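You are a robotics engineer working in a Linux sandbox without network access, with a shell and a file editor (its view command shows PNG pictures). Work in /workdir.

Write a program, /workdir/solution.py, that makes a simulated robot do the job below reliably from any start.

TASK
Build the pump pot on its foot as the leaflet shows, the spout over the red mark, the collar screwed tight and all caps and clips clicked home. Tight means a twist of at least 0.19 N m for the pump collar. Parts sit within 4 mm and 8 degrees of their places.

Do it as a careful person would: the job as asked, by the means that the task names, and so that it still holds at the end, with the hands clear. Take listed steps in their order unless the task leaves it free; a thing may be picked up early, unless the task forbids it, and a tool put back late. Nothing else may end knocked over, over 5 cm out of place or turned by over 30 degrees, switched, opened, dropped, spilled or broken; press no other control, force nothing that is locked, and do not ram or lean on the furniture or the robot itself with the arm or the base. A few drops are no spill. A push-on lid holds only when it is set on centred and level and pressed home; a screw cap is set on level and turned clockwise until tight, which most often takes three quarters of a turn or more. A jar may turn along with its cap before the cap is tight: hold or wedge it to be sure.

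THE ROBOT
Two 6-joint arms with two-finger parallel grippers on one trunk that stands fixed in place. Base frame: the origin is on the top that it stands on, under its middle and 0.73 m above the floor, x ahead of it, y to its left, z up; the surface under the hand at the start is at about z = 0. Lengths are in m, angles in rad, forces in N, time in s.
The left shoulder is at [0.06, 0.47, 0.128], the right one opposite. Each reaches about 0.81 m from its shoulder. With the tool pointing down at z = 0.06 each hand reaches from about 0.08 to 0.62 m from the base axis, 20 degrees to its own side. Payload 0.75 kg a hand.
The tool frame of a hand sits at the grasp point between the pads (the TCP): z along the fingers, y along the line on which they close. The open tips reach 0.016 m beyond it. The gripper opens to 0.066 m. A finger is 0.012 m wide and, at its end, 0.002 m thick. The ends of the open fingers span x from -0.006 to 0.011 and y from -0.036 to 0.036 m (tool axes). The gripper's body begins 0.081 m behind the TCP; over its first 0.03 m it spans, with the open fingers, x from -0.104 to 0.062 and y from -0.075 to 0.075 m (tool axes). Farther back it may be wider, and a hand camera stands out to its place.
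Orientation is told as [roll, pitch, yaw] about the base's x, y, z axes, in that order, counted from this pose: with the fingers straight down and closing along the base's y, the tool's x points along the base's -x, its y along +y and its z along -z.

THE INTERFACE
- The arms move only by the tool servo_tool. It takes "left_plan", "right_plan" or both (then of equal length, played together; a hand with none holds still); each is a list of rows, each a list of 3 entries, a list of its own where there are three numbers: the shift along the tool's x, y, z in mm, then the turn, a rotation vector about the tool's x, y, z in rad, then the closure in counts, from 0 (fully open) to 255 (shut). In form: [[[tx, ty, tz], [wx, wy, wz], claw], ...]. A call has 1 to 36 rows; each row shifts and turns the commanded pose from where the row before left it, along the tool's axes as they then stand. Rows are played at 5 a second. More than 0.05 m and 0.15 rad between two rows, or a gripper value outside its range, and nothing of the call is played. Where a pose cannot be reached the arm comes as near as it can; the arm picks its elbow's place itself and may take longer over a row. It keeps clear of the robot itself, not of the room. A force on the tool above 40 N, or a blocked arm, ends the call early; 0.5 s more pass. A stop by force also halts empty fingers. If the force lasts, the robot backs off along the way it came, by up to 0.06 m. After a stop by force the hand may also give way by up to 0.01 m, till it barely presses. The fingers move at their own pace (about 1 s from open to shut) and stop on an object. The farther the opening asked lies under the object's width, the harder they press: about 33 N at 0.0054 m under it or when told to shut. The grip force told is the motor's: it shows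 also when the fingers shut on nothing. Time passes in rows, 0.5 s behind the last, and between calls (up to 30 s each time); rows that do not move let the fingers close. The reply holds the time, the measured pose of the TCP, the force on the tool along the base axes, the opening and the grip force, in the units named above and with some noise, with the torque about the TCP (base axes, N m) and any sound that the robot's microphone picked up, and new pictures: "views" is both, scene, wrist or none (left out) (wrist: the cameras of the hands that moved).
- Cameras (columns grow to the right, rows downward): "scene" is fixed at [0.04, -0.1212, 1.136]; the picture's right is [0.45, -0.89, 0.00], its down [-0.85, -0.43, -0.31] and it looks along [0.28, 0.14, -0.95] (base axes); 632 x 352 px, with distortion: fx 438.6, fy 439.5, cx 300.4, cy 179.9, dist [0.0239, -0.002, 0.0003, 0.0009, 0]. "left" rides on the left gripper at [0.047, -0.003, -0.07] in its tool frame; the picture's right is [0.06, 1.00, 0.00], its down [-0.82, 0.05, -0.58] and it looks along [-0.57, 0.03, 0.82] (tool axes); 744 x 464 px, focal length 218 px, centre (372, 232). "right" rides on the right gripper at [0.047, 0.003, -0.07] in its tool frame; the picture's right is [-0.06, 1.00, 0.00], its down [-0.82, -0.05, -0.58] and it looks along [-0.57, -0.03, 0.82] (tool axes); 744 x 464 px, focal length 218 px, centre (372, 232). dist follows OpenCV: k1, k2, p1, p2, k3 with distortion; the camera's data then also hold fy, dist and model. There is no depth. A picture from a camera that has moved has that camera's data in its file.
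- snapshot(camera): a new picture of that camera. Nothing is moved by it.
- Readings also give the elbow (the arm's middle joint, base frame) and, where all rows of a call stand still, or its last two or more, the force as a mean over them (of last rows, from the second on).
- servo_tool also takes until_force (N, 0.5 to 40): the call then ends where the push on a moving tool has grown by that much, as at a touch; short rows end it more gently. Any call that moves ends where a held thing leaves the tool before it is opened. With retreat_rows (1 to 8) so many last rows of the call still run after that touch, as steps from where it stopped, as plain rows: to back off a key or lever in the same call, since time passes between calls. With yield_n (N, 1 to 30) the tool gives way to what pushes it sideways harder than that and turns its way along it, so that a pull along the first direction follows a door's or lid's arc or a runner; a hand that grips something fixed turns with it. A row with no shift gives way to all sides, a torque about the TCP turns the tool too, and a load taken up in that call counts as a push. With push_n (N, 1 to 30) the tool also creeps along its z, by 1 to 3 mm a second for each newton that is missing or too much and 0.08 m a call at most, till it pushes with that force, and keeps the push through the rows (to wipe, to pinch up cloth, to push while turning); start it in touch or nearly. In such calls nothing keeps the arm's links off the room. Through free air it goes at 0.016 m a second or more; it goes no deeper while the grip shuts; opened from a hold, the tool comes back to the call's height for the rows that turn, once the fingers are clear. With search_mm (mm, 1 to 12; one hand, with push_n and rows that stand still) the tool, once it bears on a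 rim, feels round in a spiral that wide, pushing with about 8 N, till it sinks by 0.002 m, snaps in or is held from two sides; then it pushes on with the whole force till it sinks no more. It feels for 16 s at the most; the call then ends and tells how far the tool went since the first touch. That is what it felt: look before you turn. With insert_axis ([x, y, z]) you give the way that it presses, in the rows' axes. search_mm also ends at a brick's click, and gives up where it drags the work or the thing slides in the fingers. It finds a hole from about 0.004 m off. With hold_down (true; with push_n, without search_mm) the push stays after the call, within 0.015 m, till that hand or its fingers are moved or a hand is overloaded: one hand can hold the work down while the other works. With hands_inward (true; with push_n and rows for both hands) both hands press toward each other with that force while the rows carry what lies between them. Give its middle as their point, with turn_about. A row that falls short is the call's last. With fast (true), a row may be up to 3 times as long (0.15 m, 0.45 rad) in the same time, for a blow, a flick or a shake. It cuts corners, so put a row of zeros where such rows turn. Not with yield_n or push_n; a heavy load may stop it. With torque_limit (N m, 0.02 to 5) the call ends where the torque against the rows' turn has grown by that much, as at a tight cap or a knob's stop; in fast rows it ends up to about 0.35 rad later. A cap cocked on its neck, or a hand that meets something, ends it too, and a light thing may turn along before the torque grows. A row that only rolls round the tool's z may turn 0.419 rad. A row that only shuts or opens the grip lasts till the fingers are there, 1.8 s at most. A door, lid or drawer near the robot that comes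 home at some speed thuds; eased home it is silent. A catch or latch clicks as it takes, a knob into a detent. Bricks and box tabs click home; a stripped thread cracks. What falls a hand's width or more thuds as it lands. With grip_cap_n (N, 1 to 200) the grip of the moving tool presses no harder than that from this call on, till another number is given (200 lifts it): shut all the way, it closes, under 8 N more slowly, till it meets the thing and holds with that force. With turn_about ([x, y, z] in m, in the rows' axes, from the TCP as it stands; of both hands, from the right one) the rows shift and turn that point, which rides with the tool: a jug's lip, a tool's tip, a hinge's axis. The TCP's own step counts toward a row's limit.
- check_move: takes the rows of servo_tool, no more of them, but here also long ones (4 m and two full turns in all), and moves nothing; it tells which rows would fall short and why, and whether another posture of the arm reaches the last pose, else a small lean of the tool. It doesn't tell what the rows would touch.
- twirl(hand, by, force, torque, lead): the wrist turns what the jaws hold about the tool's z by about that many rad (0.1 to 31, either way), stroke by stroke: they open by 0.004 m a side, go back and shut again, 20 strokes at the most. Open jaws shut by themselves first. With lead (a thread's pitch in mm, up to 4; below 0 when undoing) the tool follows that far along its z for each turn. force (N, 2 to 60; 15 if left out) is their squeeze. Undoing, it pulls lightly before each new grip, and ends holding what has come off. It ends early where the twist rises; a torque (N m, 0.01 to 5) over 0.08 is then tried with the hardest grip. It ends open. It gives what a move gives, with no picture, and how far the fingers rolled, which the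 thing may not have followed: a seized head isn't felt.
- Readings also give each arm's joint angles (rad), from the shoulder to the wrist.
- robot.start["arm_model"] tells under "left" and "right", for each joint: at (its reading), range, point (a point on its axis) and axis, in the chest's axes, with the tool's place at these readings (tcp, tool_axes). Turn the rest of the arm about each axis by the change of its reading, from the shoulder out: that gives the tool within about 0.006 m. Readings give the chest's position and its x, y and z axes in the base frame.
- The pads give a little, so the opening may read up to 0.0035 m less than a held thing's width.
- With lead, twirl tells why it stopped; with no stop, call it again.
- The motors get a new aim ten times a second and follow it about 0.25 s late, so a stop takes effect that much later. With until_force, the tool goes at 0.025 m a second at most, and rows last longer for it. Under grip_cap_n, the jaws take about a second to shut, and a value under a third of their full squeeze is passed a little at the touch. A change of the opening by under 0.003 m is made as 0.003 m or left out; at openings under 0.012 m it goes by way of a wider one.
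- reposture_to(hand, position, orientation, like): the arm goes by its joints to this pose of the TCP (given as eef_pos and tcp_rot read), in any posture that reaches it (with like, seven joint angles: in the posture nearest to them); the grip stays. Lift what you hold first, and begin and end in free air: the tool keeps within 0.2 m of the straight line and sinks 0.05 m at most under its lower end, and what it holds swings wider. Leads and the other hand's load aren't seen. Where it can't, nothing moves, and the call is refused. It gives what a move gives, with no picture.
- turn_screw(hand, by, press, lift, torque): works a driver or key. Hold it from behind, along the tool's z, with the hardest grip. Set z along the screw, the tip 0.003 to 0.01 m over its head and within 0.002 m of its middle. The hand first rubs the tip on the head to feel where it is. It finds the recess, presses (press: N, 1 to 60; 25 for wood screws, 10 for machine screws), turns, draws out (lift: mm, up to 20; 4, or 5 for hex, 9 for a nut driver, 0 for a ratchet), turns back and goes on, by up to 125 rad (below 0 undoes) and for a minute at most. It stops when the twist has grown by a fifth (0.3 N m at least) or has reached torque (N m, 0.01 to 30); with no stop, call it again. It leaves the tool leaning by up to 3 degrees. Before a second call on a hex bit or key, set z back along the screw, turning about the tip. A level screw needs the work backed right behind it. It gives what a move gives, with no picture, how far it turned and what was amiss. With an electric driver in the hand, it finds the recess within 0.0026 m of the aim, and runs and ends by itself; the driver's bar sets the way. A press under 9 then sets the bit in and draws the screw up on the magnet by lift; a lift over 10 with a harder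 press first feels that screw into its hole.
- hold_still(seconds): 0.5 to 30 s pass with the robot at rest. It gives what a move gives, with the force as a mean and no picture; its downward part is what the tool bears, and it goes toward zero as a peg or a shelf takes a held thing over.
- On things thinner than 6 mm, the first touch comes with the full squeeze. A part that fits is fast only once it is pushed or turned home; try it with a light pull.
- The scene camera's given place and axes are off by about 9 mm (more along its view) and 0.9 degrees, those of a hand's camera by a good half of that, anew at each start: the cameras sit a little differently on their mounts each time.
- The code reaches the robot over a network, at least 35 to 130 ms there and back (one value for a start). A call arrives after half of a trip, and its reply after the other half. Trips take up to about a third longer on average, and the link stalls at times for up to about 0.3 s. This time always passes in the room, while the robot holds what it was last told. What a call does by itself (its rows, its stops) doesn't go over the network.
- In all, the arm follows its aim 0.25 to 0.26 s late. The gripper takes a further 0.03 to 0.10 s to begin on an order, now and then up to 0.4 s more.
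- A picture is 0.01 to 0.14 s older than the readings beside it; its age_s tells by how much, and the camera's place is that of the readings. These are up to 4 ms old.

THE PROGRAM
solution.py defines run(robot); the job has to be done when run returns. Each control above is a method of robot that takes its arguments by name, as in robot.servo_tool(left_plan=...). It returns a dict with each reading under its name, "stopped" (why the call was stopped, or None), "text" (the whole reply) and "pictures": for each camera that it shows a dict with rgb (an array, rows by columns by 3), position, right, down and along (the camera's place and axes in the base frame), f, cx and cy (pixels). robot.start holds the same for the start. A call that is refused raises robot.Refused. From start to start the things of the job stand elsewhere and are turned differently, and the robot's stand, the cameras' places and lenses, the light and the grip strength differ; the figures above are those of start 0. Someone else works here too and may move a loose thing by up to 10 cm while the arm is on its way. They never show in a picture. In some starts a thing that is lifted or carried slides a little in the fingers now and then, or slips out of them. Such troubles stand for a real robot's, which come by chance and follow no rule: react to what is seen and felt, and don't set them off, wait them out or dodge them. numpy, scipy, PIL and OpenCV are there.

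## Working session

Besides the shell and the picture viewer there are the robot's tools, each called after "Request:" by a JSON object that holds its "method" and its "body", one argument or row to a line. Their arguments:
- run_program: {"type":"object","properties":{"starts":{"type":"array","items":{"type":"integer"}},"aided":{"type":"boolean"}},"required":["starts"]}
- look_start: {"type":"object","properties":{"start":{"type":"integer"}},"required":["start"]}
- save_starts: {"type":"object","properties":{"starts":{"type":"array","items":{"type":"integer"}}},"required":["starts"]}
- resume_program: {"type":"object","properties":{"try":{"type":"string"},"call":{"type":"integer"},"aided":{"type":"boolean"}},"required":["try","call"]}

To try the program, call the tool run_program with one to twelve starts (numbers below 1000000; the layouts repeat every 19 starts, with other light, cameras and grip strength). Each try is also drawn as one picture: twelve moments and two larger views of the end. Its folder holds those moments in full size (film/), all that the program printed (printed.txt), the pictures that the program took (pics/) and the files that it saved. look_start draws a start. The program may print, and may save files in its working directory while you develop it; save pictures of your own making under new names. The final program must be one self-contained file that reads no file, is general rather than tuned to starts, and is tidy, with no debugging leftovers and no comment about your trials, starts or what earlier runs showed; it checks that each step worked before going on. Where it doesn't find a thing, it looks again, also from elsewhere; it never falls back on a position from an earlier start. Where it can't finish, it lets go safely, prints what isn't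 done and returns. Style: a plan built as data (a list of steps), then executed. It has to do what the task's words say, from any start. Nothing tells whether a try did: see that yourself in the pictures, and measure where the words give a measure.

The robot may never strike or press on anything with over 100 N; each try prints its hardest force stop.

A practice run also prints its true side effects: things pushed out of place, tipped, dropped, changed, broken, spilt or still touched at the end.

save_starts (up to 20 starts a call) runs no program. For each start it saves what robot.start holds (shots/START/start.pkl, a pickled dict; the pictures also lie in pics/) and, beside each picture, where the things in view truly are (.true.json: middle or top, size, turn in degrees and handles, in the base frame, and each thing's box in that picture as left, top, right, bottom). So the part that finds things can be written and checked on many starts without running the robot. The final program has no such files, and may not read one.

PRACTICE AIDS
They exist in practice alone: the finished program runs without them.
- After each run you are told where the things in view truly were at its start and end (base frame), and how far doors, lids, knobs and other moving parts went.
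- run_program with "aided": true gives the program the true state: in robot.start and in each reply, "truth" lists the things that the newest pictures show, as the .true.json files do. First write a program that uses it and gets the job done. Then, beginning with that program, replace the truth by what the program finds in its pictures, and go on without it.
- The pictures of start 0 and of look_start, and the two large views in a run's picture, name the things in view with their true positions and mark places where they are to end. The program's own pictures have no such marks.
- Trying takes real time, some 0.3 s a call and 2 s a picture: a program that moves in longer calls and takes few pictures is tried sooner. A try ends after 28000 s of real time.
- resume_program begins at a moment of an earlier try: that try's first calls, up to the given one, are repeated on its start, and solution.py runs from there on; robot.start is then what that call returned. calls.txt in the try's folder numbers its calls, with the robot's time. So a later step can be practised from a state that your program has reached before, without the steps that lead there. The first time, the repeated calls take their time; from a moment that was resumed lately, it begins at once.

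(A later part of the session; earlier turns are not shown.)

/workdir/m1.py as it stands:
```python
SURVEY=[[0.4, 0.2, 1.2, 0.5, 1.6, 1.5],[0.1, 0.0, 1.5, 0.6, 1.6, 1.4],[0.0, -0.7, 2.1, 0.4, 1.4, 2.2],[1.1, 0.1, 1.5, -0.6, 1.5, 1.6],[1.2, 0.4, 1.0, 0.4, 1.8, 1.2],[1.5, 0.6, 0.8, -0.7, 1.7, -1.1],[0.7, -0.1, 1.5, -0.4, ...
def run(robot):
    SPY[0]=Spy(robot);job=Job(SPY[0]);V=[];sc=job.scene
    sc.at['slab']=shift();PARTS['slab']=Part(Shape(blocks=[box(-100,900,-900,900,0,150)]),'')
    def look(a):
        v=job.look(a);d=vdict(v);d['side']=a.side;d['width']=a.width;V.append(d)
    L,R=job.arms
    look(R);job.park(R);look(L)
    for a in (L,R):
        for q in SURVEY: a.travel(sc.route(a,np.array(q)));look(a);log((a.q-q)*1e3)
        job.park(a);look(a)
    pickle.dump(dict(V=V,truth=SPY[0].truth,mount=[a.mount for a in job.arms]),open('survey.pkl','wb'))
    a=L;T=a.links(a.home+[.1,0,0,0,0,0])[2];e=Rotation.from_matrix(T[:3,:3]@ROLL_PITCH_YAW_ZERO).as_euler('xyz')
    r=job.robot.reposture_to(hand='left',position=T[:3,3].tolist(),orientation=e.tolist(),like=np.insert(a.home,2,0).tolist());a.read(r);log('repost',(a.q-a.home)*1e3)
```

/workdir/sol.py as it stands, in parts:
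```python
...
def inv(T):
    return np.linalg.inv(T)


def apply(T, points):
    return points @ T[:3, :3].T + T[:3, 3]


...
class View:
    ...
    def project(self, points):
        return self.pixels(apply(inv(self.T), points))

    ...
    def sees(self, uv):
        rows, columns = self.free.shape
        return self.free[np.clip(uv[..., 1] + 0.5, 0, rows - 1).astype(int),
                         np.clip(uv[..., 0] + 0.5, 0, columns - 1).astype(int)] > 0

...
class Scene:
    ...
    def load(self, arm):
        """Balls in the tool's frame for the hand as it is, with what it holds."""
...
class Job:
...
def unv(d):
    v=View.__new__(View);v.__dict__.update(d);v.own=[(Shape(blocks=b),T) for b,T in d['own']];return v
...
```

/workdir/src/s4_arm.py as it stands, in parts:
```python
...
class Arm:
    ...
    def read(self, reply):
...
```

```bash
cd /workdir && cat ba2.py | head -120; cat > t.py <<'E'
from sol import *
S=pickle.load(open('runs/027_start2/survey.pkl','rb'))
ims=[cv2.resize(d['rgb'][...,::-1],(496,309),interpolation=cv2.INTER_AREA) for d in S['V']]
for i,im in enumerate(ims): cv2.putText(im,str(i),(5,15),0,.6,(0,0,255),2)
ims=ims[:12]
cv2.imwrite('v/a.png',np.vstack([np.hstack(ims[i:i+3]) for i in range(0,12,3)]))
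for n,t in S['truth'].items(): print(n,{k:v for k,v in t.items() if k in('centre','size','yaw','tilt')})
E
cat src/s[0-9]*.py src/dbg.py > sol.py; python t.py
```

```text
from dev import *
import sys,os
V,T=pickle.load(open('v/V2.pkl' if os.path.exists('v/V2.pkl') else 'v/V1.pkl','rb'))
for v in V:
    v.qj=q6(v.d[v.h+'_joint angles']);v.tool=pose(*fk(v.h,v.qj)[::-1])
    if not hasattr(v,'prior'): v.prior=None;v.info=np.eye(6)*0
def _pix(s,X):
    xy=X[...,:2]/np.maximum(X[...,2:],1e-4);return xy*(1+getattr(s,'k1',0)*np.minimum((xy*xy).sum(-1,keepdims=True),5))*s.f+s.c
View.pix=_pix
def dT(x): return pose(rv(x[:3]),x[3:])
def dlog(D): return np.r_[lg(D[:3,:3]),D[:3,3]]
def axes(h,q):
    s=SG[h];R=Rz(s*q[0]);o=np.array([.06,-s*.47,.128]);A=[(o,s*UP),(o,R[:,1])];R=R@Ry(q[1]);e=o+R@[.06,0,.3];A.append((e,R[:,1]));R=R@Ry(q[2]);w=e+R[:,2]*.3
    A.append((w,s*R[:,2]));R=R@Rz(s*q[3]);A.append((w,R[:,1]));R=R@Ry(q[4]);A.append((w,s*R[:,2]));return A,(o,e,w,R[:,2])
def grav(h,q):
    A,(o,e,w,z)=axes(h,q);M=[(1,.8,(o+e)/2+0),(2,.9,(e+w)/2),(4,.65,w+z*.09)]
    return np.array([sum(np.cross(c-p,[0,0,-9.81*m])@a for k,m,c in M if j<=k) for j,(p,a) in enumerate(A)])
def predict(v,x):
    g=grav(v.h,v.qj);q=v.qj+x[:6]+x[12:18]*g+x[18:24]*v.dir
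    A,(o,e,w,z)=axes(v.h,q);F=pose(*fk(v.h,q)[::-1]);F[:3,3]+=(e-o)*x[30]+(w-e)*x[31]
    return pose(p=o)@dT(x[24:30]*[1,1,0,1,1,1])@pose(p=-o)@F@inv(v.tool)@v.read@dT(x[6:12])
LOGS=[e for e in pickle.load(open('runs/007_start1/LOG.pkl','rb')) if isinstance(e,tuple)];k=0;last={};dr={h:np.zeros(6) for h in SG}
for h,cp,cR,d in LOGS:
    q=q6(d[h+'_joint angles'])
    if h in last: dr[h]=np.where(abs(q-last[h])>.01,np.sign(q-last[h]),dr[h])
    last[h]=q
    if 'what' in d: V[k].dir=dr[h].copy();V[k].cq=ik(h,cp,cR);k+=1
del LOGS
def kinfit(show=False):
    for h in SG:
        G=[v for v in V if v.h==h and v.q>.55 and v.n>400];w=np.r_[[1/.002]*3,[1/.0007]*3]
        f=lambda x:np.r_[np.concatenate([dlog(inv(predict(v,x))@v.T)*w for v in G]),x/.05]
        r=so.least_squares(f,np.zeros(32),loss='soft_l1',x_scale=.01);x=r.x
        E=np.array([dlog(inv(predict(v,x))@v.T) for v in G])
        if show: print(h,'off',np.degrees(x[:6]),'he',np.degrees(x[6:9]),x[9:12]*1e3,'\n comp',np.degrees(x[12:18]),'lash',np.degrees(x[18:24]),'base',np.degrees(x[24:26]),x[27:30]*1e3,'links',x[30:]*300,'\n res deg',np.degrees(np.median(abs(E[:,:3]),0))*1.5,'mm',np.median(abs(E[:,3:]),0)*1500)
        for v in V:
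            if v.h==h: v.prior=predict(v,x)
def step(sig,dims):
    idx={};n=6*len(V);P={m:np.array(PROF[m],float) for m in T};S={m:Shape(PROF[m]) for m in T}
    for m in T:
        idx[m]=n;n+=2
        for a in(0,1):
            for val in np.unique(P[m][:,a]): idx[m,a,val]=n;n+=1
    ik0=n;n+=8
    H=np.eye(n)/(.0004 if dims else 1e-6)**2;b=np.zeros(n)
    for m in T:
        H[idx[m],idx[m]]=H[idx[m]+1,idx[m]+1]=1/(.0003 if m!='press cap' else .01)**2
        b[idx[m]:idx[m]+2]=(T0[m]-T[m])[:2,3]*H[idx[m],idx[m]]
        for a in(0,1):
            if (m,a,0) in idx: H[idx[m,a,0],idx[m,a,0]]=1e16
    H[ik0:,ik0:]=np.eye(8)*1e2
    for i,v in enumerate(V):
        w=np.r_[[1/.004]*3,[1/.0015]*3]**2*10;c=np.arange(6*i,6*i+6);H[c,c]=w;b[c]=w*dlog(inv(v.T)@v.prior);v.n=0;v.q=0
        for m in T:
            p,uv,nn,sil,I=v.outline(S[m],T[m],[(S[o],T[o]) for o in T if o!=m and S[o].size>.08])
            if len(p)<8: continue
            o,w=pick_edge(*v.steps(uv,nn,int(sig*2.5)+1),np.zeros(len(p)),sig);v.n+=len(p);v.q+=(w*(abs(o)<1)).sum();w=w/(1+(o/sig*1.5)**2)**2*4
            M=inv(v.T)@T[m];X=apply(M,p);g=np.c_[nn,-(nn*X[:,:2]).sum(1)/X[:,2]]*v.f/X[:,2:]
            J=np.zeros((len(p),n));J[:,c]=np.c_[-np.cross(X,g),-g];J[:,idx[m]:idx[m]+2]=(g@v.T[:3,:3].T)[:,:2]
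            xy=X[:,:2]/X[:,2:];j0=ik0+4*(v.h=='right');J[:,j0:j0+4]=np.c_[(nn*xy).sum(1)*v.f,nn*v.f,(nn*xy).sum(1)*(xy*xy).sum(1)*v.f]
            if np.linalg.norm(X.mean(0))<.22:
              gl=g@M[:3,:3];gd=[(gl[:,:2]*unit(p[:,:2])).sum(1),gl[:,2]];r=np.arange(len(p));L=len(P[m])
              for j,ww in((I%100,np.where(I>=100,.5,1)),((I%100+1)%L,np.where(I>=100,.5,0))):
                for a in(0,1): np.add.at(J,(r,[idx[m,a,x] for x in P[m][j,a]]),gd[a]*ww)
            else: w=w*.3
            u=np.flatnonzero(abs(J).sum(0));J=J[:,u];H[np.ix_(u,u)]+=J.T@(J*w[:,None]);b[u]+=J.T@(w*o)
        v.q/=max(v.n,1)
    x=np.linalg.solve(H,b)
    for i,v in enumerate(V): 
        v.T=v.T@dT(x[6*i:6*i+6]);k=x[ik0+4*(v.h=='right'):][:4];v.c=v.c+k[1:3]*v.f;v.f*=1+k[0];v.k1=getattr(v,'k1',0)+k[3]
    for m in T:
        T[m][:2,3]+=x[idx[m]:idx[m]+2]
        if dims: PROF[m]=[tuple(float(round(val+1000*x[idx[m,a,val]],4)) for a,val in enumerate(pt)) for pt in P[m]]
T0={t['name']:truthT(t) for t in V[0].d['truth']};T0['press cap']=T['press cap'].copy()
exec(open('shapes2.py').read())
K={h:np.zeros(4) for h in SG}
if __name__=='__main__':
    kinfit(True)
    for v in V:
        if v.q<.6 or v.n<400: v.T=v.prior
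    if len(sys.argv)<2:
      v=V[64];S=Shape(PROF['press cap']);p,uv,nn,*_=v.outline(S,T['press cap']);sh,sc=shiftsearch(gradmap(v),uv,nn,50)
      u=v.at(T['press cap'][:3,3]+UP*.01)+sh;d=v.T[:3,:3]@np.r_[(u-v.c)/v.f,1];T['press cap'][:2,3]=(v.T[:3,3]+d*(.01-v.T[2,3])/d[2])[:2]
    for sig,dims in((3,0),(2,0),(2,1),(1.5,1),(1.5,1),(1,1),(1,1),(1,1),(.8,1),(.8,1)):
        step(sig,dims);kinfit(sig==.8)
    for m in T: print(repr(m)+':',[(round(a,1),round(b,1)) for a,b in PROF[m]],',#',((T[m]-T0[m])[:2,3]*1e3).round(1))
    print([(v.f,v.c,v.k1) for v in (V[0],V[-1])])
    0 and print([round(v.q,2) for v in V].__repr__().replace('np.float64',''))
    pickle.dump((V,T),open('v/V2.pkl','wb'));open('shapes2.py','w').write('PROF='+repr(PROF))
foot {'centre': [0.253, 0.091, 0.016], 'size': [0.12, 0.132, 0.032], 'yaw': -14.0, 'tilt': 0}
ball ring {'centre': [0.096, 0.085, 0.004], 'size': [0.056, 0.056, 0.008], 'yaw': -63.0, 'tilt': 0}
bottom pan {'centre': [0.222, 0.259, 0.014], 'size': [0.117, 0.117, 0.028], 'yaw': -98.0, 'tilt': 0}
liner seat {'centre': [0.032, 0.206, 0.012], 'size': [0.058, 0.058, 0.023], 'yaw': 31.0, 'tilt': 0}
glass liner {'centre': [0.381, 0.257, 0.067], 'size': [0.088, 0.088, 0.134], 'yaw': -98.0, 'tilt': 0}
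trim band {'centre': [0.254, 0.464, 0.008], 'size': [0.117, 0.117, 0.016], 'yaw': -134.0, 'tilt': 0}
neck seal {'centre': [0.463, -0.248, 0.004], 'size': [0.056, 0.056, 0.008], 'yaw': -78.0, 'tilt': 0}
riser tube {'centre': [0.177, -0.102, 0.015], 'size': [0.047, 0.047, 0.134], 'yaw': -110.0, 'tilt': 81}
bellows {'centre': [0.302, -0.107, 0.014], 'size': [0.049, 0.049, 0.028], 'yaw': 80.0, 'tilt': 0}
spring {'centre': [0.474, -0.144, 0.014], 'size': [0.022, 0.022, 0.027], 'yaw': -83.0, 'tilt': 0}
push plate {'centre': [0.25, -0.431, 0.014], 'size': [0.049, 0.049, 0.028], 'yaw': 167.0, 'tilt': 0}
pivot cap {'centre': [0.342, -0.186, 0.008], 'size': [0.018, 0.018, 0.016], 'yaw': -104.0, 'tilt': 0}
steel jacket {'centre': [0.457, 0.411, 0.054], 'size': [0.108, 0.108, 0.13], 'yaw': 66.0, 'tilt': 90}
shoulder {'centre': [0.24, -0.255, 0.041], 'size': [0.117, 0.117, 0.082], 'yaw': 169.0, 'tilt': 0}
spout {'centre': [0.075, -0.252, 0.007], 'size': [0.014, 0.054, 0.02], 'yaw': -42.0, 'tilt': 90}
collar {'centre': [0.372, -0.344, 0.011], 'size': [0.065, 0.065, 0.022], 'yaw': 158.0, 'tilt': 0}
```

View /workdir/v/a.png

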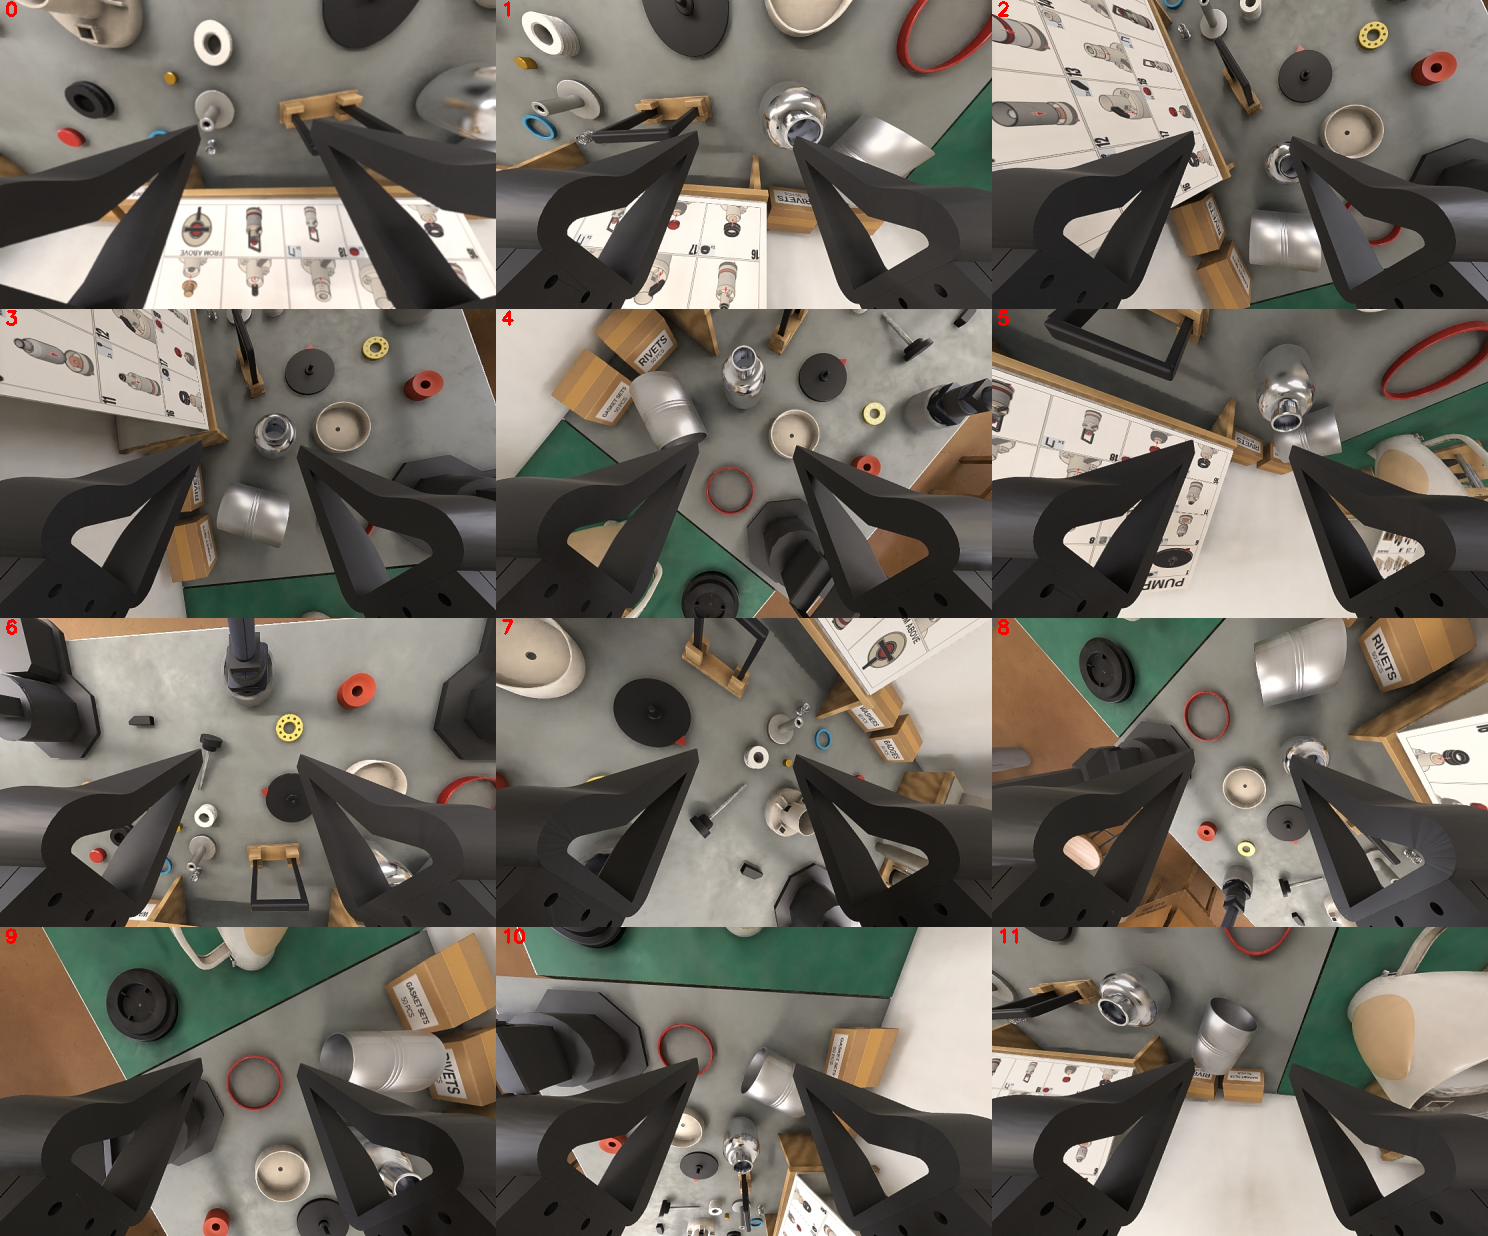

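```bash
cd /workdir && python - <<'E'
s=open('m1.py').read()
s=s[:s.index("    a=L;T=a.links")]
open('m1.py','w').write(s)
E
cp m1.py m_survey.py; ./mk m1.py
```

```text
(no output)
```

Request:
{"method": "run_program", "body": {
  "starts": [1,3,6,10,11,12,14,15,16,17,18],
  "aided": true
}}

```text
start 1: the program ran to its end; ended at 89 s after 64 calls; force stops 0; side effects: none; picture: runs/028_start1/film.png
truly, at the start (base frame, m): turntable foot middle [0.312, 0.067, 0.016], turned -81.0 degrees; ball ring middle [0.159, 0.042, 0.004], turned 76.0 degrees; bottom pan middle [0.146, 0.313, 0.014], turned 157.0 degrees; liner seat middle [0.18, 0.169, 0.012], turned -67.0 degrees; wide glass liner middle [0.363, 0.23, 0.067], turned 179.0 degrees; trim band middle [0.22, 0.516, 0.008], turned 157.0 degrees; neck seal middle [0.166, -0.097, 0.004], turned -69.0 degrees; riser tube middle [0.48, -0.088, 0.017], turned -19.0 degrees; pump bellows middle [0.413, -0.241, 0.014], turned 139.0 degrees; pump spring middle [0.368, -0.056, 0.014], turned 47.0 degrees; push plate middle [0.32, -0.232, 0.014], turned -126.0 degrees; pivot cap middle [0.287, 0.368, 0.008], turned -79.0 degrees; steel jacket middle [0.409, 0.377, 0.054], turned 125.0 degrees; pot shoulder middle [0.229, -0.375, 0.041], turned 137.0 degrees; pouring spout middle [0.07, -0.072, 0.007], turned 136.0 degrees; pump collar middle [0.253, -0.111, 0.011], turned -91.0 degrees
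truly, at the end (base frame, m): turntable foot middle [0.312, 0.067, 0.016], turned -81.0 degrees; ball ring middle [0.159, 0.042, 0.004], turned 76.0 degrees; bottom pan middle [0.146, 0.313, 0.014], turned 157.0 degrees; liner seat middle [0.18, 0.169, 0.012], turned -67.0 degrees; wide glass liner middle [0.363, 0.23, 0.067], turned 179.0 degrees; trim band middle [0.22, 0.516, 0.008], turned 157.0 degrees; neck seal middle [0.166, -0.097, 0.004], turned -69.0 degrees; riser tube middle [0.48, -0.088, 0.017], turned -19.0 degrees; pump bellows middle [0.413, -0.241, 0.014], turned 139.0 degrees; pump spring middle [0.368, -0.056, 0.014], turned 47.0 degrees; push plate middle [0.32, -0.232, 0.014], turned -126.0 degrees; pivot cap middle [0.287, 0.368, 0.008], turned -79.0 degrees; steel jacket middle [0.409, 0.377, 0.054], turned 125.0 degrees; pot shoulder middle [0.229, -0.375, 0.041], turned 137.0 degrees; pouring spout middle [0.07, -0.072, 0.007], turned 136.0 degrees; pump collar middle [0.253, -0.111, 0.011], turned -91.0 degrees

start 3: the program ran to its end; ended at 95 s after 64 calls; force stops 0; side effects: none; picture: runs/028_start3/film.png
truly, at the start (base frame, m): turntable foot middle [0.345, 0.061, 0.016], turned -87.0 degrees; ball ring middle [0.132, -0.036, 0.004], turned -100.0 degrees; bottom pan middle [0.199, 0.188, 0.014], turned -2.0 degrees; liner seat middle [0.215, 0.059, 0.012], turned -136.0 degrees; wide glass liner middle [0.446, 0.241, 0.067], turned 134.0 degrees; trim band middle [0.264, 0.556, 0.008], turned 96.0 degrees; neck seal middle [0.321, -0.063, 0.004], turned 169.0 degrees; riser tube middle [0.462, -0.164, 0.015], turned 148.0 degrees; pump bellows middle [0.403, -0.247, 0.014], turned -74.0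 degrees; pump spring middle [0.162, -0.235, 0.014], turned 26.0 degrees; push plate middle [0.24, -0.314, 0.014], turned 94.0 degrees; pivot cap middle [0.299, 0.157, 0.008], turned 128.0 degrees; steel jacket middle [0.436, 0.397, 0.054], turned -110.0 degrees; pot shoulder middle [0.262, -0.201, 0.041], turned -95.0 degrees; pouring spout middle [0.349, -0.326, 0.007], turned -180.0 degrees; pump collar middle [0.542, -0.311, 0.011], turned 34.0 degrees
truly, at the end (base frame, m): turntable foot middle [0.345, 0.061, 0.016], turned -87.0 degrees; ball ring middle [0.132, -0.036, 0.004], turned -100.0 degrees; bottom pan middle [0.199, 0.188, 0.014], turned -2.0 degrees; liner seat middle [0.215, 0.059, 0.012], turned -136.0 degrees; wide glass liner middle [0.446, 0.241, 0.067], turned 134.0 degrees; trim band middle [0.264, 0.556, 0.008], turned 96.0 degrees; neck seal middle [0.321, -0.063, 0.004], turned 169.0 degrees; riser tube middle [0.462, -0.164, 0.015], turned 148.0 degrees; pump bellows middle [0.403, -0.247, 0.014], turned -74.0 degrees; pump spring middle [0.162, -0.235, 0.014], turned 26.0 degrees; push plate middle [0.24, -0.314, 0.014], turned 94.0 degrees; pivot cap middle [0.299, 0.157, 0.008], turned 128.0 degrees; steel jacket middle [0.436, 0.397, 0.054], turned -110.0 degrees; pot shoulder middle [0.262, -0.201, 0.041], turned -95.0 degrees; pouring spout middle [0.349, -0.326, 0.007], turned -180.0 degrees; pump collar middle [0.542, -0.311, 0.011], turned 34.0 degrees

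start 6: the program ran to its end; ended at 94 s after 64 calls; force stops 0; side effects: none; picture: runs/028_start6/film.png
truly, at the start (base frame, m): turntable foot middle [0.317, 0.06, 0.016], turned -90.0 degrees; ball ring middle [0.137, 0.059, 0.004], turned -48.0 degrees; bottom pan middle [0.293, 0.31, 0.014], turned -90.0 degrees; liner seat middle [0.302, 0.195, 0.012], turned 154.0 degrees; wide glass liner middle [0.456, 0.262, 0.067], turned -13.0 degrees; trim band middle [0.263, 0.457, 0.008], turned 180.0 degrees; neck seal middle [0.32, -0.086, 0.004], turned -144.0 degrees; riser tube middle [0.133, -0.226, 0.015], turned 138.0 degrees; pump bellows middle [0.52, -0.215, 0.014], turned -57.0 degrees; pump spring middle [0.313, -0.276, 0.014], turned 145.0 degrees; push plate middle [0.32, -0.176, 0.014], turned -129.0 degrees; pivot cap middle [0.186, 0.24, 0.008], turned 52.0 degrees; steel jacket middle [0.481, 0.478, 0.054], turned -42.0 degrees; pot shoulder middle [0.449, -0.46, 0.041], turned -140.0 degrees; pouring spout middle [0.217, -0.216, 0.007], turned 78.0 degrees; pump collar middle [0.494, -0.318, 0.011], turned 153.0 degrees
truly, at the end (base frame, m): turntable foot middle [0.317, 0.06, 0.016], turned -90.0 degrees; ball ring middle [0.137, 0.059, 0.004], turned -48.0 degrees; bottom pan middle [0.293, 0.31, 0.014], turned -90.0 degrees; liner seat middle [0.302, 0.195, 0.012], turned 154.0 degrees; wide glass liner middle [0.456, 0.262, 0.067], turned -13.0 degrees; trim band middle [0.263, 0.457, 0.008], turned 180.0 degrees; neck seal middle [0.32, -0.086, 0.004], turned -144.0 degrees; riser tube middle [0.133, -0.226, 0.015], turned 138.0 degrees; pump bellows middle [0.52, -0.215, 0.014], turned -57.0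 degrees; pump spring middle [0.313, -0.276, 0.014], turned 145.0 degrees; push plate middle [0.32, -0.176, 0.014], turned -129.0 degrees; pivot cap middle [0.186, 0.24, 0.008], turned 52.0 degrees; steel jacket middle [0.481, 0.478, 0.054], turned -42.0 degrees; pot shoulder middle [0.449, -0.46, 0.041], turned -140.0 degrees; pouring spout middle [0.217, -0.216, 0.007], turned 78.0 degrees; pump collar middle [0.494, -0.318, 0.011], turned 153.0 degrees

start 10: the program ran to its end; ended at 89 s after 64 calls; force stops 0; side effects: none; picture: runs/028_start10/film.png
truly, at the start (base frame, m): turntable foot middle [0.316, 0.006, 0.016], turned -88.0 degrees; ball ring middle [0.13, -0.043, 0.004], turned 58.0 degrees; bottom pan middle [0.293, 0.26, 0.014], turned -90.0 degrees; liner seat middle [0.31, 0.127, 0.012], turned -47.0 degrees; wide glass liner middle [0.447, 0.231, 0.067], turned -120.0 degrees; trim band middle [0.284, 0.422, 0.008], turned -105.0 degrees; neck seal middle [0.125, -0.341, 0.004], turned 124.0 degrees; riser tube middle [0.146, -0.058, 0.017], turned 59.0 degrees; pump bellows middle [0.458, -0.393, 0.014], turned 107.0 degrees; pump spring middle [0.518, -0.29, 0.014], turned 5.0 degrees; push plate middle [0.363, -0.113, 0.014], turned -113.0 degrees; pivot cap middle [0.145, 0.293, 0.008], turned -84.0 degrees; steel jacket middle [0.456, 0.386, 0.054], turned -97.0 degrees; pot shoulder middle [0.3, -0.245, 0.041], turned -101.0 degrees; pouring spout middle [0.239, 0.13, 0.007], turned -47.0 degrees; pump collar middle [0.145, -0.192, 0.011], turned 92.0 degrees
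truly, at the end (base frame, m): turntable foot middle [0.316, 0.006, 0.016], turned -88.0 degrees; ball ring middle [0.13, -0.043, 0.004], turned 58.0 degrees; bottom pan middle [0.293, 0.26, 0.014], turned -90.0 degrees; liner seat middle [0.31, 0.127, 0.012], turned -47.0 degrees; wide glass liner middle [0.447, 0.231, 0.067], turned -120.0 degrees; trim band middle [0.284, 0.422, 0.008], turned -105.0 degrees; neck seal middle [0.125, -0.341, 0.004], turned 124.0 degrees; riser tube middle [0.146, -0.058, 0.017], turned 59.0 degrees; pump bellows middle [0.458, -0.393, 0.014], turned 107.0 degrees; pump spring middle [0.518, -0.29, 0.014], turned 5.0 degrees; push plate middle [0.363, -0.113, 0.014], turned -113.0 degrees; pivot cap middle [0.145, 0.293, 0.008], turned -84.0 degrees; steel jacket middle [0.456, 0.386, 0.054], turned -97.0 degrees; pot shoulder middle [0.3, -0.245, 0.041], turned -101.0 degrees; pouring spout middle [0.239, 0.13, 0.007], turned -47.0 degrees; pump collar middle [0.145, -0.192, 0.011], turned 92.0 degrees

start 11: the program ran to its end; ended at 89 s after 64 calls; force stops 0; side effects: none; picture: runs/028_start11/film.png
truly, at the start (base frame, m): turntable foot middle [0.343, -0.028, 0.016], turned -77.0 degrees; ball ring middle [0.192, -0.006, 0.004], turned 68.0 degrees; bottom pan middle [0.259, 0.173, 0.014], turned -83.0 degrees; liner seat middle [0.505, 0.155, 0.012], turned 1.0 degrees; wide glass liner middle [0.398, 0.245, 0.067], turned -94.0 degrees; trim band middle [0.225, 0.385, 0.008], turned -92.0 degrees; neck seal middle [0.359, -0.155, 0.004], turned 81.0 degrees; riser tube middle [0.21, -0.168, 0.015], turned 73.0 degrees; pump bellows middle [0.235, -0.451, 0.014], turned -56.0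 degrees; pump spring middle [0.371, -0.273, 0.014], turned -42.0 degrees; push plate middle [0.57, -0.47, 0.014], turned 83.0 degrees; pivot cap middle [0.416, 0.104, 0.008], turned 78.0 degrees; steel jacket middle [0.547, 0.275, 0.054], turned 173.0 degrees; pot shoulder middle [0.21, -0.288, 0.041], turned -4.0 degrees; pouring spout middle [0.43, -0.385, 0.007], turned -174.0 degrees; pump collar middle [0.447, -0.29, 0.011], turned -82.0 degrees
truly, at the end (base frame, m): turntable foot middle [0.343, -0.028, 0.016], turned -77.0 degrees; ball ring middle [0.192, -0.006, 0.004], turned 68.0 degrees; bottom pan middle [0.259, 0.173, 0.014], turned -83.0 degrees; liner seat middle [0.505, 0.155, 0.012], turned 1.0 degrees; wide glass liner middle [0.398, 0.245, 0.067], turned -94.0 degrees; trim band middle [0.225, 0.385, 0.008], turned -92.0 degrees; neck seal middle [0.359, -0.155, 0.004], turned 81.0 degrees; riser tube middle [0.21, -0.168, 0.015], turned 73.0 degrees; pump bellows middle [0.235, -0.451, 0.014], turned -56.0 degrees; pump spring middle [0.371, -0.273, 0.014], turned -42.0 degrees; push plate middle [0.57, -0.47, 0.014], turned 83.0 degrees; pivot cap middle [0.416, 0.104, 0.008], turned 78.0 degrees; steel jacket middle [0.547, 0.275, 0.054], turned 173.0 degrees; pot shoulder middle [0.21, -0.288, 0.041], turned -4.0 degrees; pouring spout middle [0.43, -0.385, 0.007], turned -174.0 degrees; pump collar middle [0.447, -0.29, 0.011], turned -82.0 degrees

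start 12: the program ran to its end; ended at 92 s after 64 calls; force stops 0; side effects: none; picture: runs/028_start12/film.png
truly, at the start (base frame, m): turntable foot middle [0.331, 0.076, 0.016], turned -174.0 degrees; ball ring middle [0.29, 0.2, 0.004], turned 106.0 degrees; bottom pan middle [0.196, 0.317, 0.014], turned -176.0 degrees; liner seat middle [0.404, 0.2, 0.012], turned -104.0 degrees; wide glass liner middle [0.447, 0.304, 0.067], turned 84.0 degrees; trim band middle [0.282, 0.488, 0.008], turned -139.0 degrees; neck seal middle [0.334, -0.104, 0.004], turned 91.0 degrees; riser tube middle [0.344, -0.023, 0.014], turned -79.0 degrees; pump bellows middle [0.08, -0.28, 0.014], turned 173.0 degrees; pump spring middle [0.182, -0.038, 0.014], turned 1.0 degrees; push plate middle [0.53, -0.207, 0.014], turned 37.0 degrees; pivot cap middle [0.136, 0.058, 0.008], turned -149.0 degrees; steel jacket middle [0.461, 0.478, 0.054], turned 83.0 degrees; pot shoulder middle [0.3, -0.23, 0.041], turned -165.0 degrees; pouring spout middle [0.202, 0.135, 0.007], turned 88.0 degrees; pump collar middle [0.431, -0.244, 0.011], turned -98.0 degrees
truly, at the end (base frame, m): turntable foot middle [0.331, 0.076, 0.016], turned -174.0 degrees; ball ring middle [0.29, 0.2, 0.004], turned 106.0 degrees; bottom pan middle [0.196, 0.317, 0.014], turned -176.0 degrees; liner seat middle [0.404, 0.2, 0.012], turned -104.0 degrees; wide glass liner middle [0.447, 0.304, 0.067], turned 84.0 degrees; trim band middle [0.282, 0.488, 0.008], turned -139.0 degrees; neck seal middle [0.334, -0.104, 0.004], turned 91.0 degrees; riser tube middle [0.344, -0.023, 0.014], turned -79.0 degrees; pump bellows middle [0.08, -0.28, 0.014], turned 173.0 degrees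; pump spring middle [0.182, -0.038, 0.014], turned 1.0 degrees; push plate middle [0.53, -0.207, 0.014], turned 37.0 degrees; pivot cap middle [0.136, 0.058, 0.008], turned -149.0 degrees; steel jacket middle [0.461, 0.478, 0.054], turned 83.0 degrees; pot shoulder middle [0.3, -0.23, 0.041], turned -165.0 degrees; pouring spout middle [0.202, 0.135, 0.007], turned 88.0 degrees; pump collar middle [0.431, -0.244, 0.011], turned -98.0 degrees

start 14: the program ran to its end; ended at 96 s after 64 calls; force stops 0; side effects: none; picture: runs/028_start14/film.png
truly, at the start (base frame, m): turntable foot middle [0.324, 0.069, 0.016], turned -83.0 degrees; ball ring middle [0.095, 0.191, 0.004], turned 130.0 degrees; bottom pan middle [0.286, 0.313, 0.014], turned -90.0 degrees; liner seat middle [0.284, 0.195, 0.012], turned -35.0 degrees; wide glass liner middle [0.47, 0.298, 0.067], turned -85.0 degrees; trim band middle [0.262, 0.502, 0.008], turned -25.0 degrees; neck seal middle [0.134, -0.018, 0.004], turned -55.0 degrees; riser tube middle [0.489, -0.055, 0.014], turned 111.0 degrees; pump bellows middle [0.318, -0.418, 0.014], turned 86.0 degrees; pump spring middle [0.324, -0.362, 0.014], turned -156.0 degrees; push plate middle [0.561, -0.209, 0.014], turned 11.0 degrees; pivot cap middle [0.214, 0.093, 0.008], turned 38.0 degrees; steel jacket middle [0.505, 0.469, 0.054], turned 156.0 degrees; pot shoulder middle [0.136, -0.186, 0.041], turned 1.0 degrees; pouring spout middle [0.418, -0.063, 0.01], turned -87.0 degrees; pump collar middle [0.396, -0.195, 0.011], turned -78.0 degrees
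truly, at the end (base frame, m): turntable foot middle [0.324, 0.069, 0.016], turned -83.0 degrees; ball ring middle [0.095, 0.191, 0.004], turned 130.0 degrees; bottom pan middle [0.286, 0.313, 0.014], turned -90.0 degrees; liner seat middle [0.284, 0.195, 0.012], turned -35.0 degrees; wide glass liner middle [0.47, 0.298, 0.067], turned -85.0 degrees; trim band middle [0.262, 0.502, 0.008], turned -25.0 degrees; neck seal middle [0.134, -0.018, 0.004], turned -55.0 degrees; riser tube middle [0.489, -0.055, 0.014], turned 111.0 degrees; pump bellows middle [0.318, -0.418, 0.014], turned 86.0 degrees; pump spring middle [0.324, -0.362, 0.014], turned -156.0 degrees; push plate middle [0.561, -0.209, 0.014], turned 11.0 degrees; pivot cap middle [0.214, 0.093, 0.008], turned 38.0 degrees; steel jacket middle [0.505, 0.469, 0.054], turned 156.0 degrees; pot shoulder middle [0.136, -0.186, 0.041], turned 1.0 degrees; pouring spout middle [0.418, -0.063, 0.01], turned -87.0 degrees; pump collar middle [0.396, -0.195, 0.011], turned -78.0 degrees

start 15: the program ran to its end; ended at 93 s after 64 calls; force stops 0; side effects: none; picture: runs/028_start15/film.png
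truly, at the start (base frame, m): turntable foot middle [0.278, -0.044, 0.016], turned 90.0 degrees; ball ring middle [0.27, 0.104, 0.004], turned -156.0 degrees; bottom pan middle [0.289, 0.235, 0.014], turned -89.0 degrees; liner seat middle [0.12, 0.241, 0.012], turned -122.0 degrees; wide glass liner middle [0.433, 0.215, 0.067], turned -2.0 degrees; trim band middle [0.256, 0.39, 0.008], turned 85.0 degrees; neck seal middle [0.134, -0.049, 0.004], turned 46.0 degrees; riser tube middle [0.388, 0.09, 0.015], turned 75.0 degrees; pump bellows middle [0.22, -0.391, 0.014], turned 96.0 degrees; pump spring middle [0.295, -0.367, 0.014], turned -126.0 degrees; push plate middle [0.205, -0.303, 0.014], turned 54.0 degrees; pivot cap middle [0.366, -0.146, 0.008], turned -11.0 degrees; steel jacket middle [0.463, 0.348, 0.054], turned -108.0 degrees; pot shoulder middle [0.331, -0.262, 0.041], turned -94.0 degrees; pouring spout middle [0.13, -0.361, 0.007], turned -16.0 degrees; pump collar middle [0.485, -0.267, 0.011], turned 0.0 degrees
truly, at the end (base frame, m): turntable foot middle [0.278, -0.044, 0.016], turned 90.0 degrees; ball ring middle [0.27, 0.104, 0.004], turned -156.0 degrees; bottom pan middle [0.289, 0.235, 0.014], turned -89.0 degrees; liner seat middle [0.12, 0.241, 0.012], turned -122.0 degrees; wide glass liner middle [0.433, 0.215, 0.067], turned -2.0 degrees; trim band middle [0.256, 0.39, 0.008], turned 85.0 degrees; neck seal middle [0.134, -0.049, 0.004], turned 46.0 degrees; riser tube middle [0.388, 0.09, 0.015], turned 75.0 degrees; pump bellows middle [0.22, -0.391, 0.014], turned 96.0 degrees; pump spring middle [0.295, -0.367, 0.014], turned -126.0 degrees; push plate middle [0.205, -0.303, 0.014], turned 54.0 degrees; pivot cap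 middle [0.366, -0.146, 0.008], turned -11.0 degrees; steel jacket middle [0.463, 0.348, 0.054], turned -108.0 degrees; pot shoulder middle [0.331, -0.262, 0.041], turned -94.0 degrees; pouring spout middle [0.13, -0.361, 0.007], turned -16.0 degrees; pump collar middle [0.485, -0.267, 0.011], turned 0.0 degrees

start 16: the program ran to its end; ended at 89 s after 64 calls; force stops 0; side effects: none; picture: runs/028_start16/film.png
truly, at the start (base frame, m): turntable foot middle [0.298, 0.02, 0.016], turned 169.0 degrees; ball ring middle [0.154, 0.065, 0.004], turned 102.0 degrees; bottom pan middle [0.099, 0.201, 0.014], turned 94.0 degrees; liner seat middle [0.211, 0.163, 0.012], turned -178.0 degrees; wide glass liner middle [0.389, 0.255, 0.067], turned 142.0 degrees; trim band middle [0.206, 0.488, 0.008], turned -98.0 degrees; neck seal middle [0.142, -0.024, 0.004], turned -125.0 degrees; riser tube middle [0.54, -0.203, 0.015], turned -73.0 degrees; pump bellows middle [0.295, -0.42, 0.014], turned 60.0 degrees; pump spring middle [0.18, -0.274, 0.014], turned -109.0 degrees; push plate middle [0.509, -0.315, 0.014], turned 46.0 degrees; pivot cap middle [0.297, 0.373, 0.008], turned 11.0 degrees; steel jacket middle [0.505, 0.508, 0.054], turned 65.0 degrees; pot shoulder middle [0.227, -0.18, 0.041], turned 86.0 degrees; pouring spout middle [0.404, -0.22, 0.007], turned -132.0 degrees; pump collar middle [0.42, -0.423, 0.011], turned 132.0 degrees
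truly, at the end (base frame, m): turntable foot middle [0.298, 0.02, 0.016], turned 169.0 degrees; ball ring middle [0.154, 0.065, 0.004], turned 102.0 degrees; bottom pan middle [0.099, 0.201, 0.014], turned 94.0 degrees; liner seat middle [0.211, 0.163, 0.012], turned -178.0 degrees; wide glass liner middle [0.389, 0.255, 0.067], turned 142.0 degrees; trim band middle [0.206, 0.488, 0.008], turned -98.0 degrees; neck seal middle [0.142, -0.024, 0.004], turned -125.0 degrees; riser tube middle [0.54, -0.203, 0.015], turned -73.0 degrees; pump bellows middle [0.295, -0.42, 0.014], turned 60.0 degrees; pump spring middle [0.18, -0.274, 0.014], turned -109.0 degrees; push plate middle [0.509, -0.315, 0.014], turned 46.0 degrees; pivot cap middle [0.297, 0.373, 0.008], turned 11.0 degrees; steel jacket middle [0.505, 0.508, 0.054], turned 65.0 degrees; pot shoulder middle [0.227, -0.18, 0.041], turned 86.0 degrees; pouring spout middle [0.404, -0.22, 0.007], turned -132.0 degrees; pump collar middle [0.42, -0.423, 0.011], turned 132.0 degrees

start 17: the program ran to its end; ended at 89 s after 64 calls; force stops 0; side effects: none; picture: runs/028_start17/film.png
truly, at the start (base frame, m): turntable foot middle [0.315, -0.057, 0.016], turned 100.0 degrees; ball ring middle [0.159, 0.035, 0.004], turned 73.0 degrees; bottom pan middle [0.214, 0.293, 0.014], turned -81.0 degrees; liner seat middle [0.171, 0.127, 0.012], turned -143.0 degrees; wide glass liner middle [0.452, 0.263, 0.067], turned 88.0 degrees; trim band middle [0.307, 0.465, 0.008], turned -102.0 degrees; neck seal middle [0.175, -0.17, 0.004], turned 40.0 degrees; riser tube middle [0.507, -0.206, 0.015], turned -107.0 degrees; pump bellows middle [0.538, -0.293, 0.014], turned -62.0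 degrees; pump spring middle [0.395, -0.197, 0.014], turned 63.0 degrees; push plate middle [0.148, -0.046, 0.014], turned 90.0 degrees; pivot cap middle [0.207, 0.389, 0.008], turned -11.0 degrees; steel jacket middle [0.47, 0.482, 0.054], turned 172.0 degrees; pot shoulder middle [0.311, -0.407, 0.041], turned -80.0 degrees; pouring spout middle [0.442, 0.179, 0.007], turned -160.0 degrees; pump collar middle [0.06, -0.33, 0.011], turned -161.0 degrees
truly, at the end (base frame, m): turntable foot middle [0.315, -0.057, 0.016], turned 100.0 degrees; ball ring middle [0.159, 0.035, 0.004], turned 73.0 degrees; bottom pan middle [0.214, 0.293, 0.014], turned -81.0 degrees; liner seat middle [0.171, 0.127, 0.012], turned -143.0 degrees; wide glass liner middle [0.452, 0.263, 0.067], turned 88.0 degrees; trim band middle [0.307, 0.465, 0.008], turned -102.0 degrees; neck seal middle [0.175, -0.17, 0.004], turned 40.0 degrees; riser tube middle [0.507, -0.206, 0.015], turned -107.0 degrees; pump bellows middle [0.538, -0.293, 0.014], turned -62.0 degrees; pump spring middle [0.395, -0.197, 0.014], turned 63.0 degrees; push plate middle [0.148, -0.046, 0.014], turned 90.0 degrees; pivot cap middle [0.207, 0.389, 0.008], turned -11.0 degrees; steel jacket middle [0.47, 0.482, 0.054], turned 172.0 degrees; pot shoulder middle [0.311, -0.407, 0.041], turned -80.0 degrees; pouring spout middle [0.442, 0.179, 0.007], turned -160.0 degrees; pump collar middle [0.06, -0.33, 0.011], turned -161.0 degrees

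start 18: the program ran to its end; ended at 91 s after 64 calls; force stops 0; side effects: none; picture: runs/028_start18/film.png
truly, at the start (base frame, m): turntable foot middle [0.294, -0.033, 0.016], turned -102.0 degrees; ball ring middle [0.143, 0.182, 0.004], turned 4.0 degrees; bottom pan middle [0.469, 0.099, 0.014], turned -179.0 degrees; liner seat middle [0.324, 0.118, 0.012], turned 42.0 degrees; wide glass liner middle [0.453, 0.222, 0.067], turned -91.0 degrees; trim band middle [0.222, 0.419, 0.008], turned 143.0 degrees; neck seal middle [0.137, -0.07, 0.004], turned -117.0 degrees; riser tube middle [0.216, -0.231, 0.015], turned -56.0 degrees; pump bellows middle [0.215, -0.409, 0.014], turned -85.0 degrees; pump spring middle [0.407, -0.419, 0.014], turned 135.0 degrees; push plate middle [0.52, -0.403, 0.014], turned -147.0 degrees; pivot cap middle [0.323, -0.202, 0.008], turned -106.0 degrees; steel jacket middle [0.451, 0.393, 0.054], turned -122.0 degrees; pot shoulder middle [0.082, -0.279, 0.041], turned 66.0 degrees; pouring spout middle [0.366, -0.285, 0.007], turned -38.0 degrees; pump collar middle [0.285, -0.522, 0.011], turned -70.0 degrees
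truly, at the end (base frame, m): turntable foot middle [0.294, -0.033, 0.016], turned -102.0 degrees; ball ring middle [0.143, 0.182, 0.004], turned 4.0 degrees; bottom pan middle [0.469, 0.099, 0.014], turned -179.0 degrees; liner seat middle [0.324, 0.118, 0.012], turned 42.0 degrees; wide glass liner middle [0.453, 0.222, 0.067], turned -91.0 degrees; trim band middle [0.222, 0.419, 0.008], turned 143.0 degrees; neck seal middle [0.137, -0.07, 0.004], turned -117.0 degrees; riser tube middle [0.216, -0.231, 0.015], turned -56.0 degrees; pump bellows middle [0.215, -0.409, 0.014], turned -85.0 degrees; pump spring middle [0.407, -0.419, 0.014], turned 135.0 degrees; push plate middle [0.52, -0.403, 0.014], turned -147.0 degrees; pivot cap middle [0.323, -0.202, 0.008], turned -106.0 degrees; steel jacket middle [0.451, 0.393, 0.054], turned -122.0 degrees; pot shoulder middle [0.082, -0.279, 0.041], turned 66.0 degrees; pouring spout middle [0.366, -0.285, 0.007], turned -38.0 degrees; pump collar middle [0.285, -0.522, 0.011], turned -70.0 degrees
```

```bash
cd /workdir && cat > sv.py <<'E'
from sol import *
import glob
class R0:
    def __init__(s,n): s.start=pickle.load(open('shots/%d/start.pkl'%n,'rb'))
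def load(n):
    S=pickle.load(open(glob.glob('runs/02[78]_start%d/survey.pkl'%n)[0],'rb'));job=Job(R0(n));V=[]
    for d in S['V']:
        v=unv(d);v.arm=job.arms[d['side']=='right'];V.append(v)
    return job,V,S['truth']
def sheet(ims,c,f='v/a.png'):
    ims=list(ims)
    while len(ims)%c: ims.append(np.zeros_like(ims[0]))
    cv2.imwrite(f,np.vstack([np.hstack(ims[i:i+c]) for i in range(0,len(ims),c)]))
def ortho(v,z=0.,step=.002):
    xs,ys=np.meshgrid(np.arange(.75,-.1,-step),np.arange(.8,-.8,-step),indexing='ij');P=np.dstack([xs,ys,xs*0+z]);m=v.project(P).astype('f')
    return cv2.remap(v.rgb,m[...,0],m[...,1],cv2.INTER_LINEAR),v.sees(m)&(apply(inv(v.T),P)[...,2]>.02)
E
cat > t.py <<'E'
from sv import *
ims=[]
for n in range(19):
    job,V,tr=load(n)
    row=[]
    for a in job.arms:
        px=[]
        for v in V:
            if v.arm is a:
                im,ok=ortho(v,step=.01);ok[:25]=0;ok[70:]=0;ok[:,:45]=0;ok[:,115:]=0;px.append(np.median(im[ok],0) if ok.sum()>300 else [np.nan]*3)
        px=np.array(px);row.append((np.nanmedian(px,0),np.nanstd(px[:,1])))
    print(n,row)
    ims.append(cv2.resize(V[4].rgb[...,::-1],(372,232),interpolation=cv2.INTER_AREA))
sheet(ims,4)
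E
python t.py
```

```text
0 [(array([111., 106.,  95.]), np.float64(9.096362000981083)), (array([105., 107.,  97.]), np.float64(9.215509743617591))]
1 [(array([131., 135., 124.]), np.float64(13.421950690215581)), (array([124., 128., 118.]), np.float64(13.273972544322897))]
2 [(array([128.5, 124. , 113. ]), np.float64(17.567343858646755)), (array([124., 119., 111.]), np.float64(12.06661948455838))]
3 [(array([108., 108., 100.]), np.float64(8.436442005905587)), (array([126. , 124. , 114.5]), np.float64(10.5675708523297))]
4 [(array([110., 107.,  97.]), np.float64(6.905501459939252)), (array([110., 109.,  98.]), np.float64(8.691213383794269))]
5 [(array([102., 111., 107.]), np.float64(10.455138323110408)), (array([98., 99., 91.]), np.float64(8.214077816782922))]
6 [(array([109., 105.,  96.]), np.float64(6.623274763667994)), (array([118., 116., 107.]), np.float64(11.41768962459728))]
7 [(array([140., 128., 111.]), np.float64(15.156484033721766)), (array([154. , 148.5, 134. ]), np.float64(11.510864433221338))]
8 [(array([114., 107.,  96.]), np.float64(10.620423175643804)), (array([121., 111., 100.]), np.float64(9.430038167192684))]
9 [(array([104., 107.,  99.]), np.float64(12.302657107341748)), (array([116., 116., 104.]), np.float64(11.642044068059725))]
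10 [(array([125., 123., 113.]), np.float64(11.54008464955991)), (array([117., 114., 108.]), np.float64(9.227160769585009))]
11 [(array([136., 132., 119.]), np.float64(14.380168851524209)), (array([107., 105.,  95.]), np.float64(12.786873434557993))]
12 [(array([160., 154., 139.]), np.float64(15.692288994416893)), (array([128., 131., 121.]), np.float64(14.450256653615945))]
13 [(array([120., 117., 107.]), np.float64(6.839058946428761)), (array([93., 89., 81.]), np.float64(6.155022138113003))]
14 [(array([107., 100.,  85.]), np.float64(10.574411653523889)), (array([105.,  96.,  81.]), np.float64(11.274376712170561))]
15 [(array([108., 114., 100.]), np.float64(13.296367490023433)), (array([109., 102.,  88.]), np.float64(11.577978527223978))]
16 [(array([89., 88., 78.]), np.float64(4.767312946227961)), (array([75., 74., 66.]), np.float64(8.413880699757518))]
17 [(array([138., 125., 108.]), np.float64(11.902670024788902)), (array([148., 138., 122.]), np.float64(9.789520455252221))]
18 [(array([110., 110.,  97.]), np.float64(10.408197659172153)), (array([103., 101.,  88.]), np.float64(9.532892166486057))]
```

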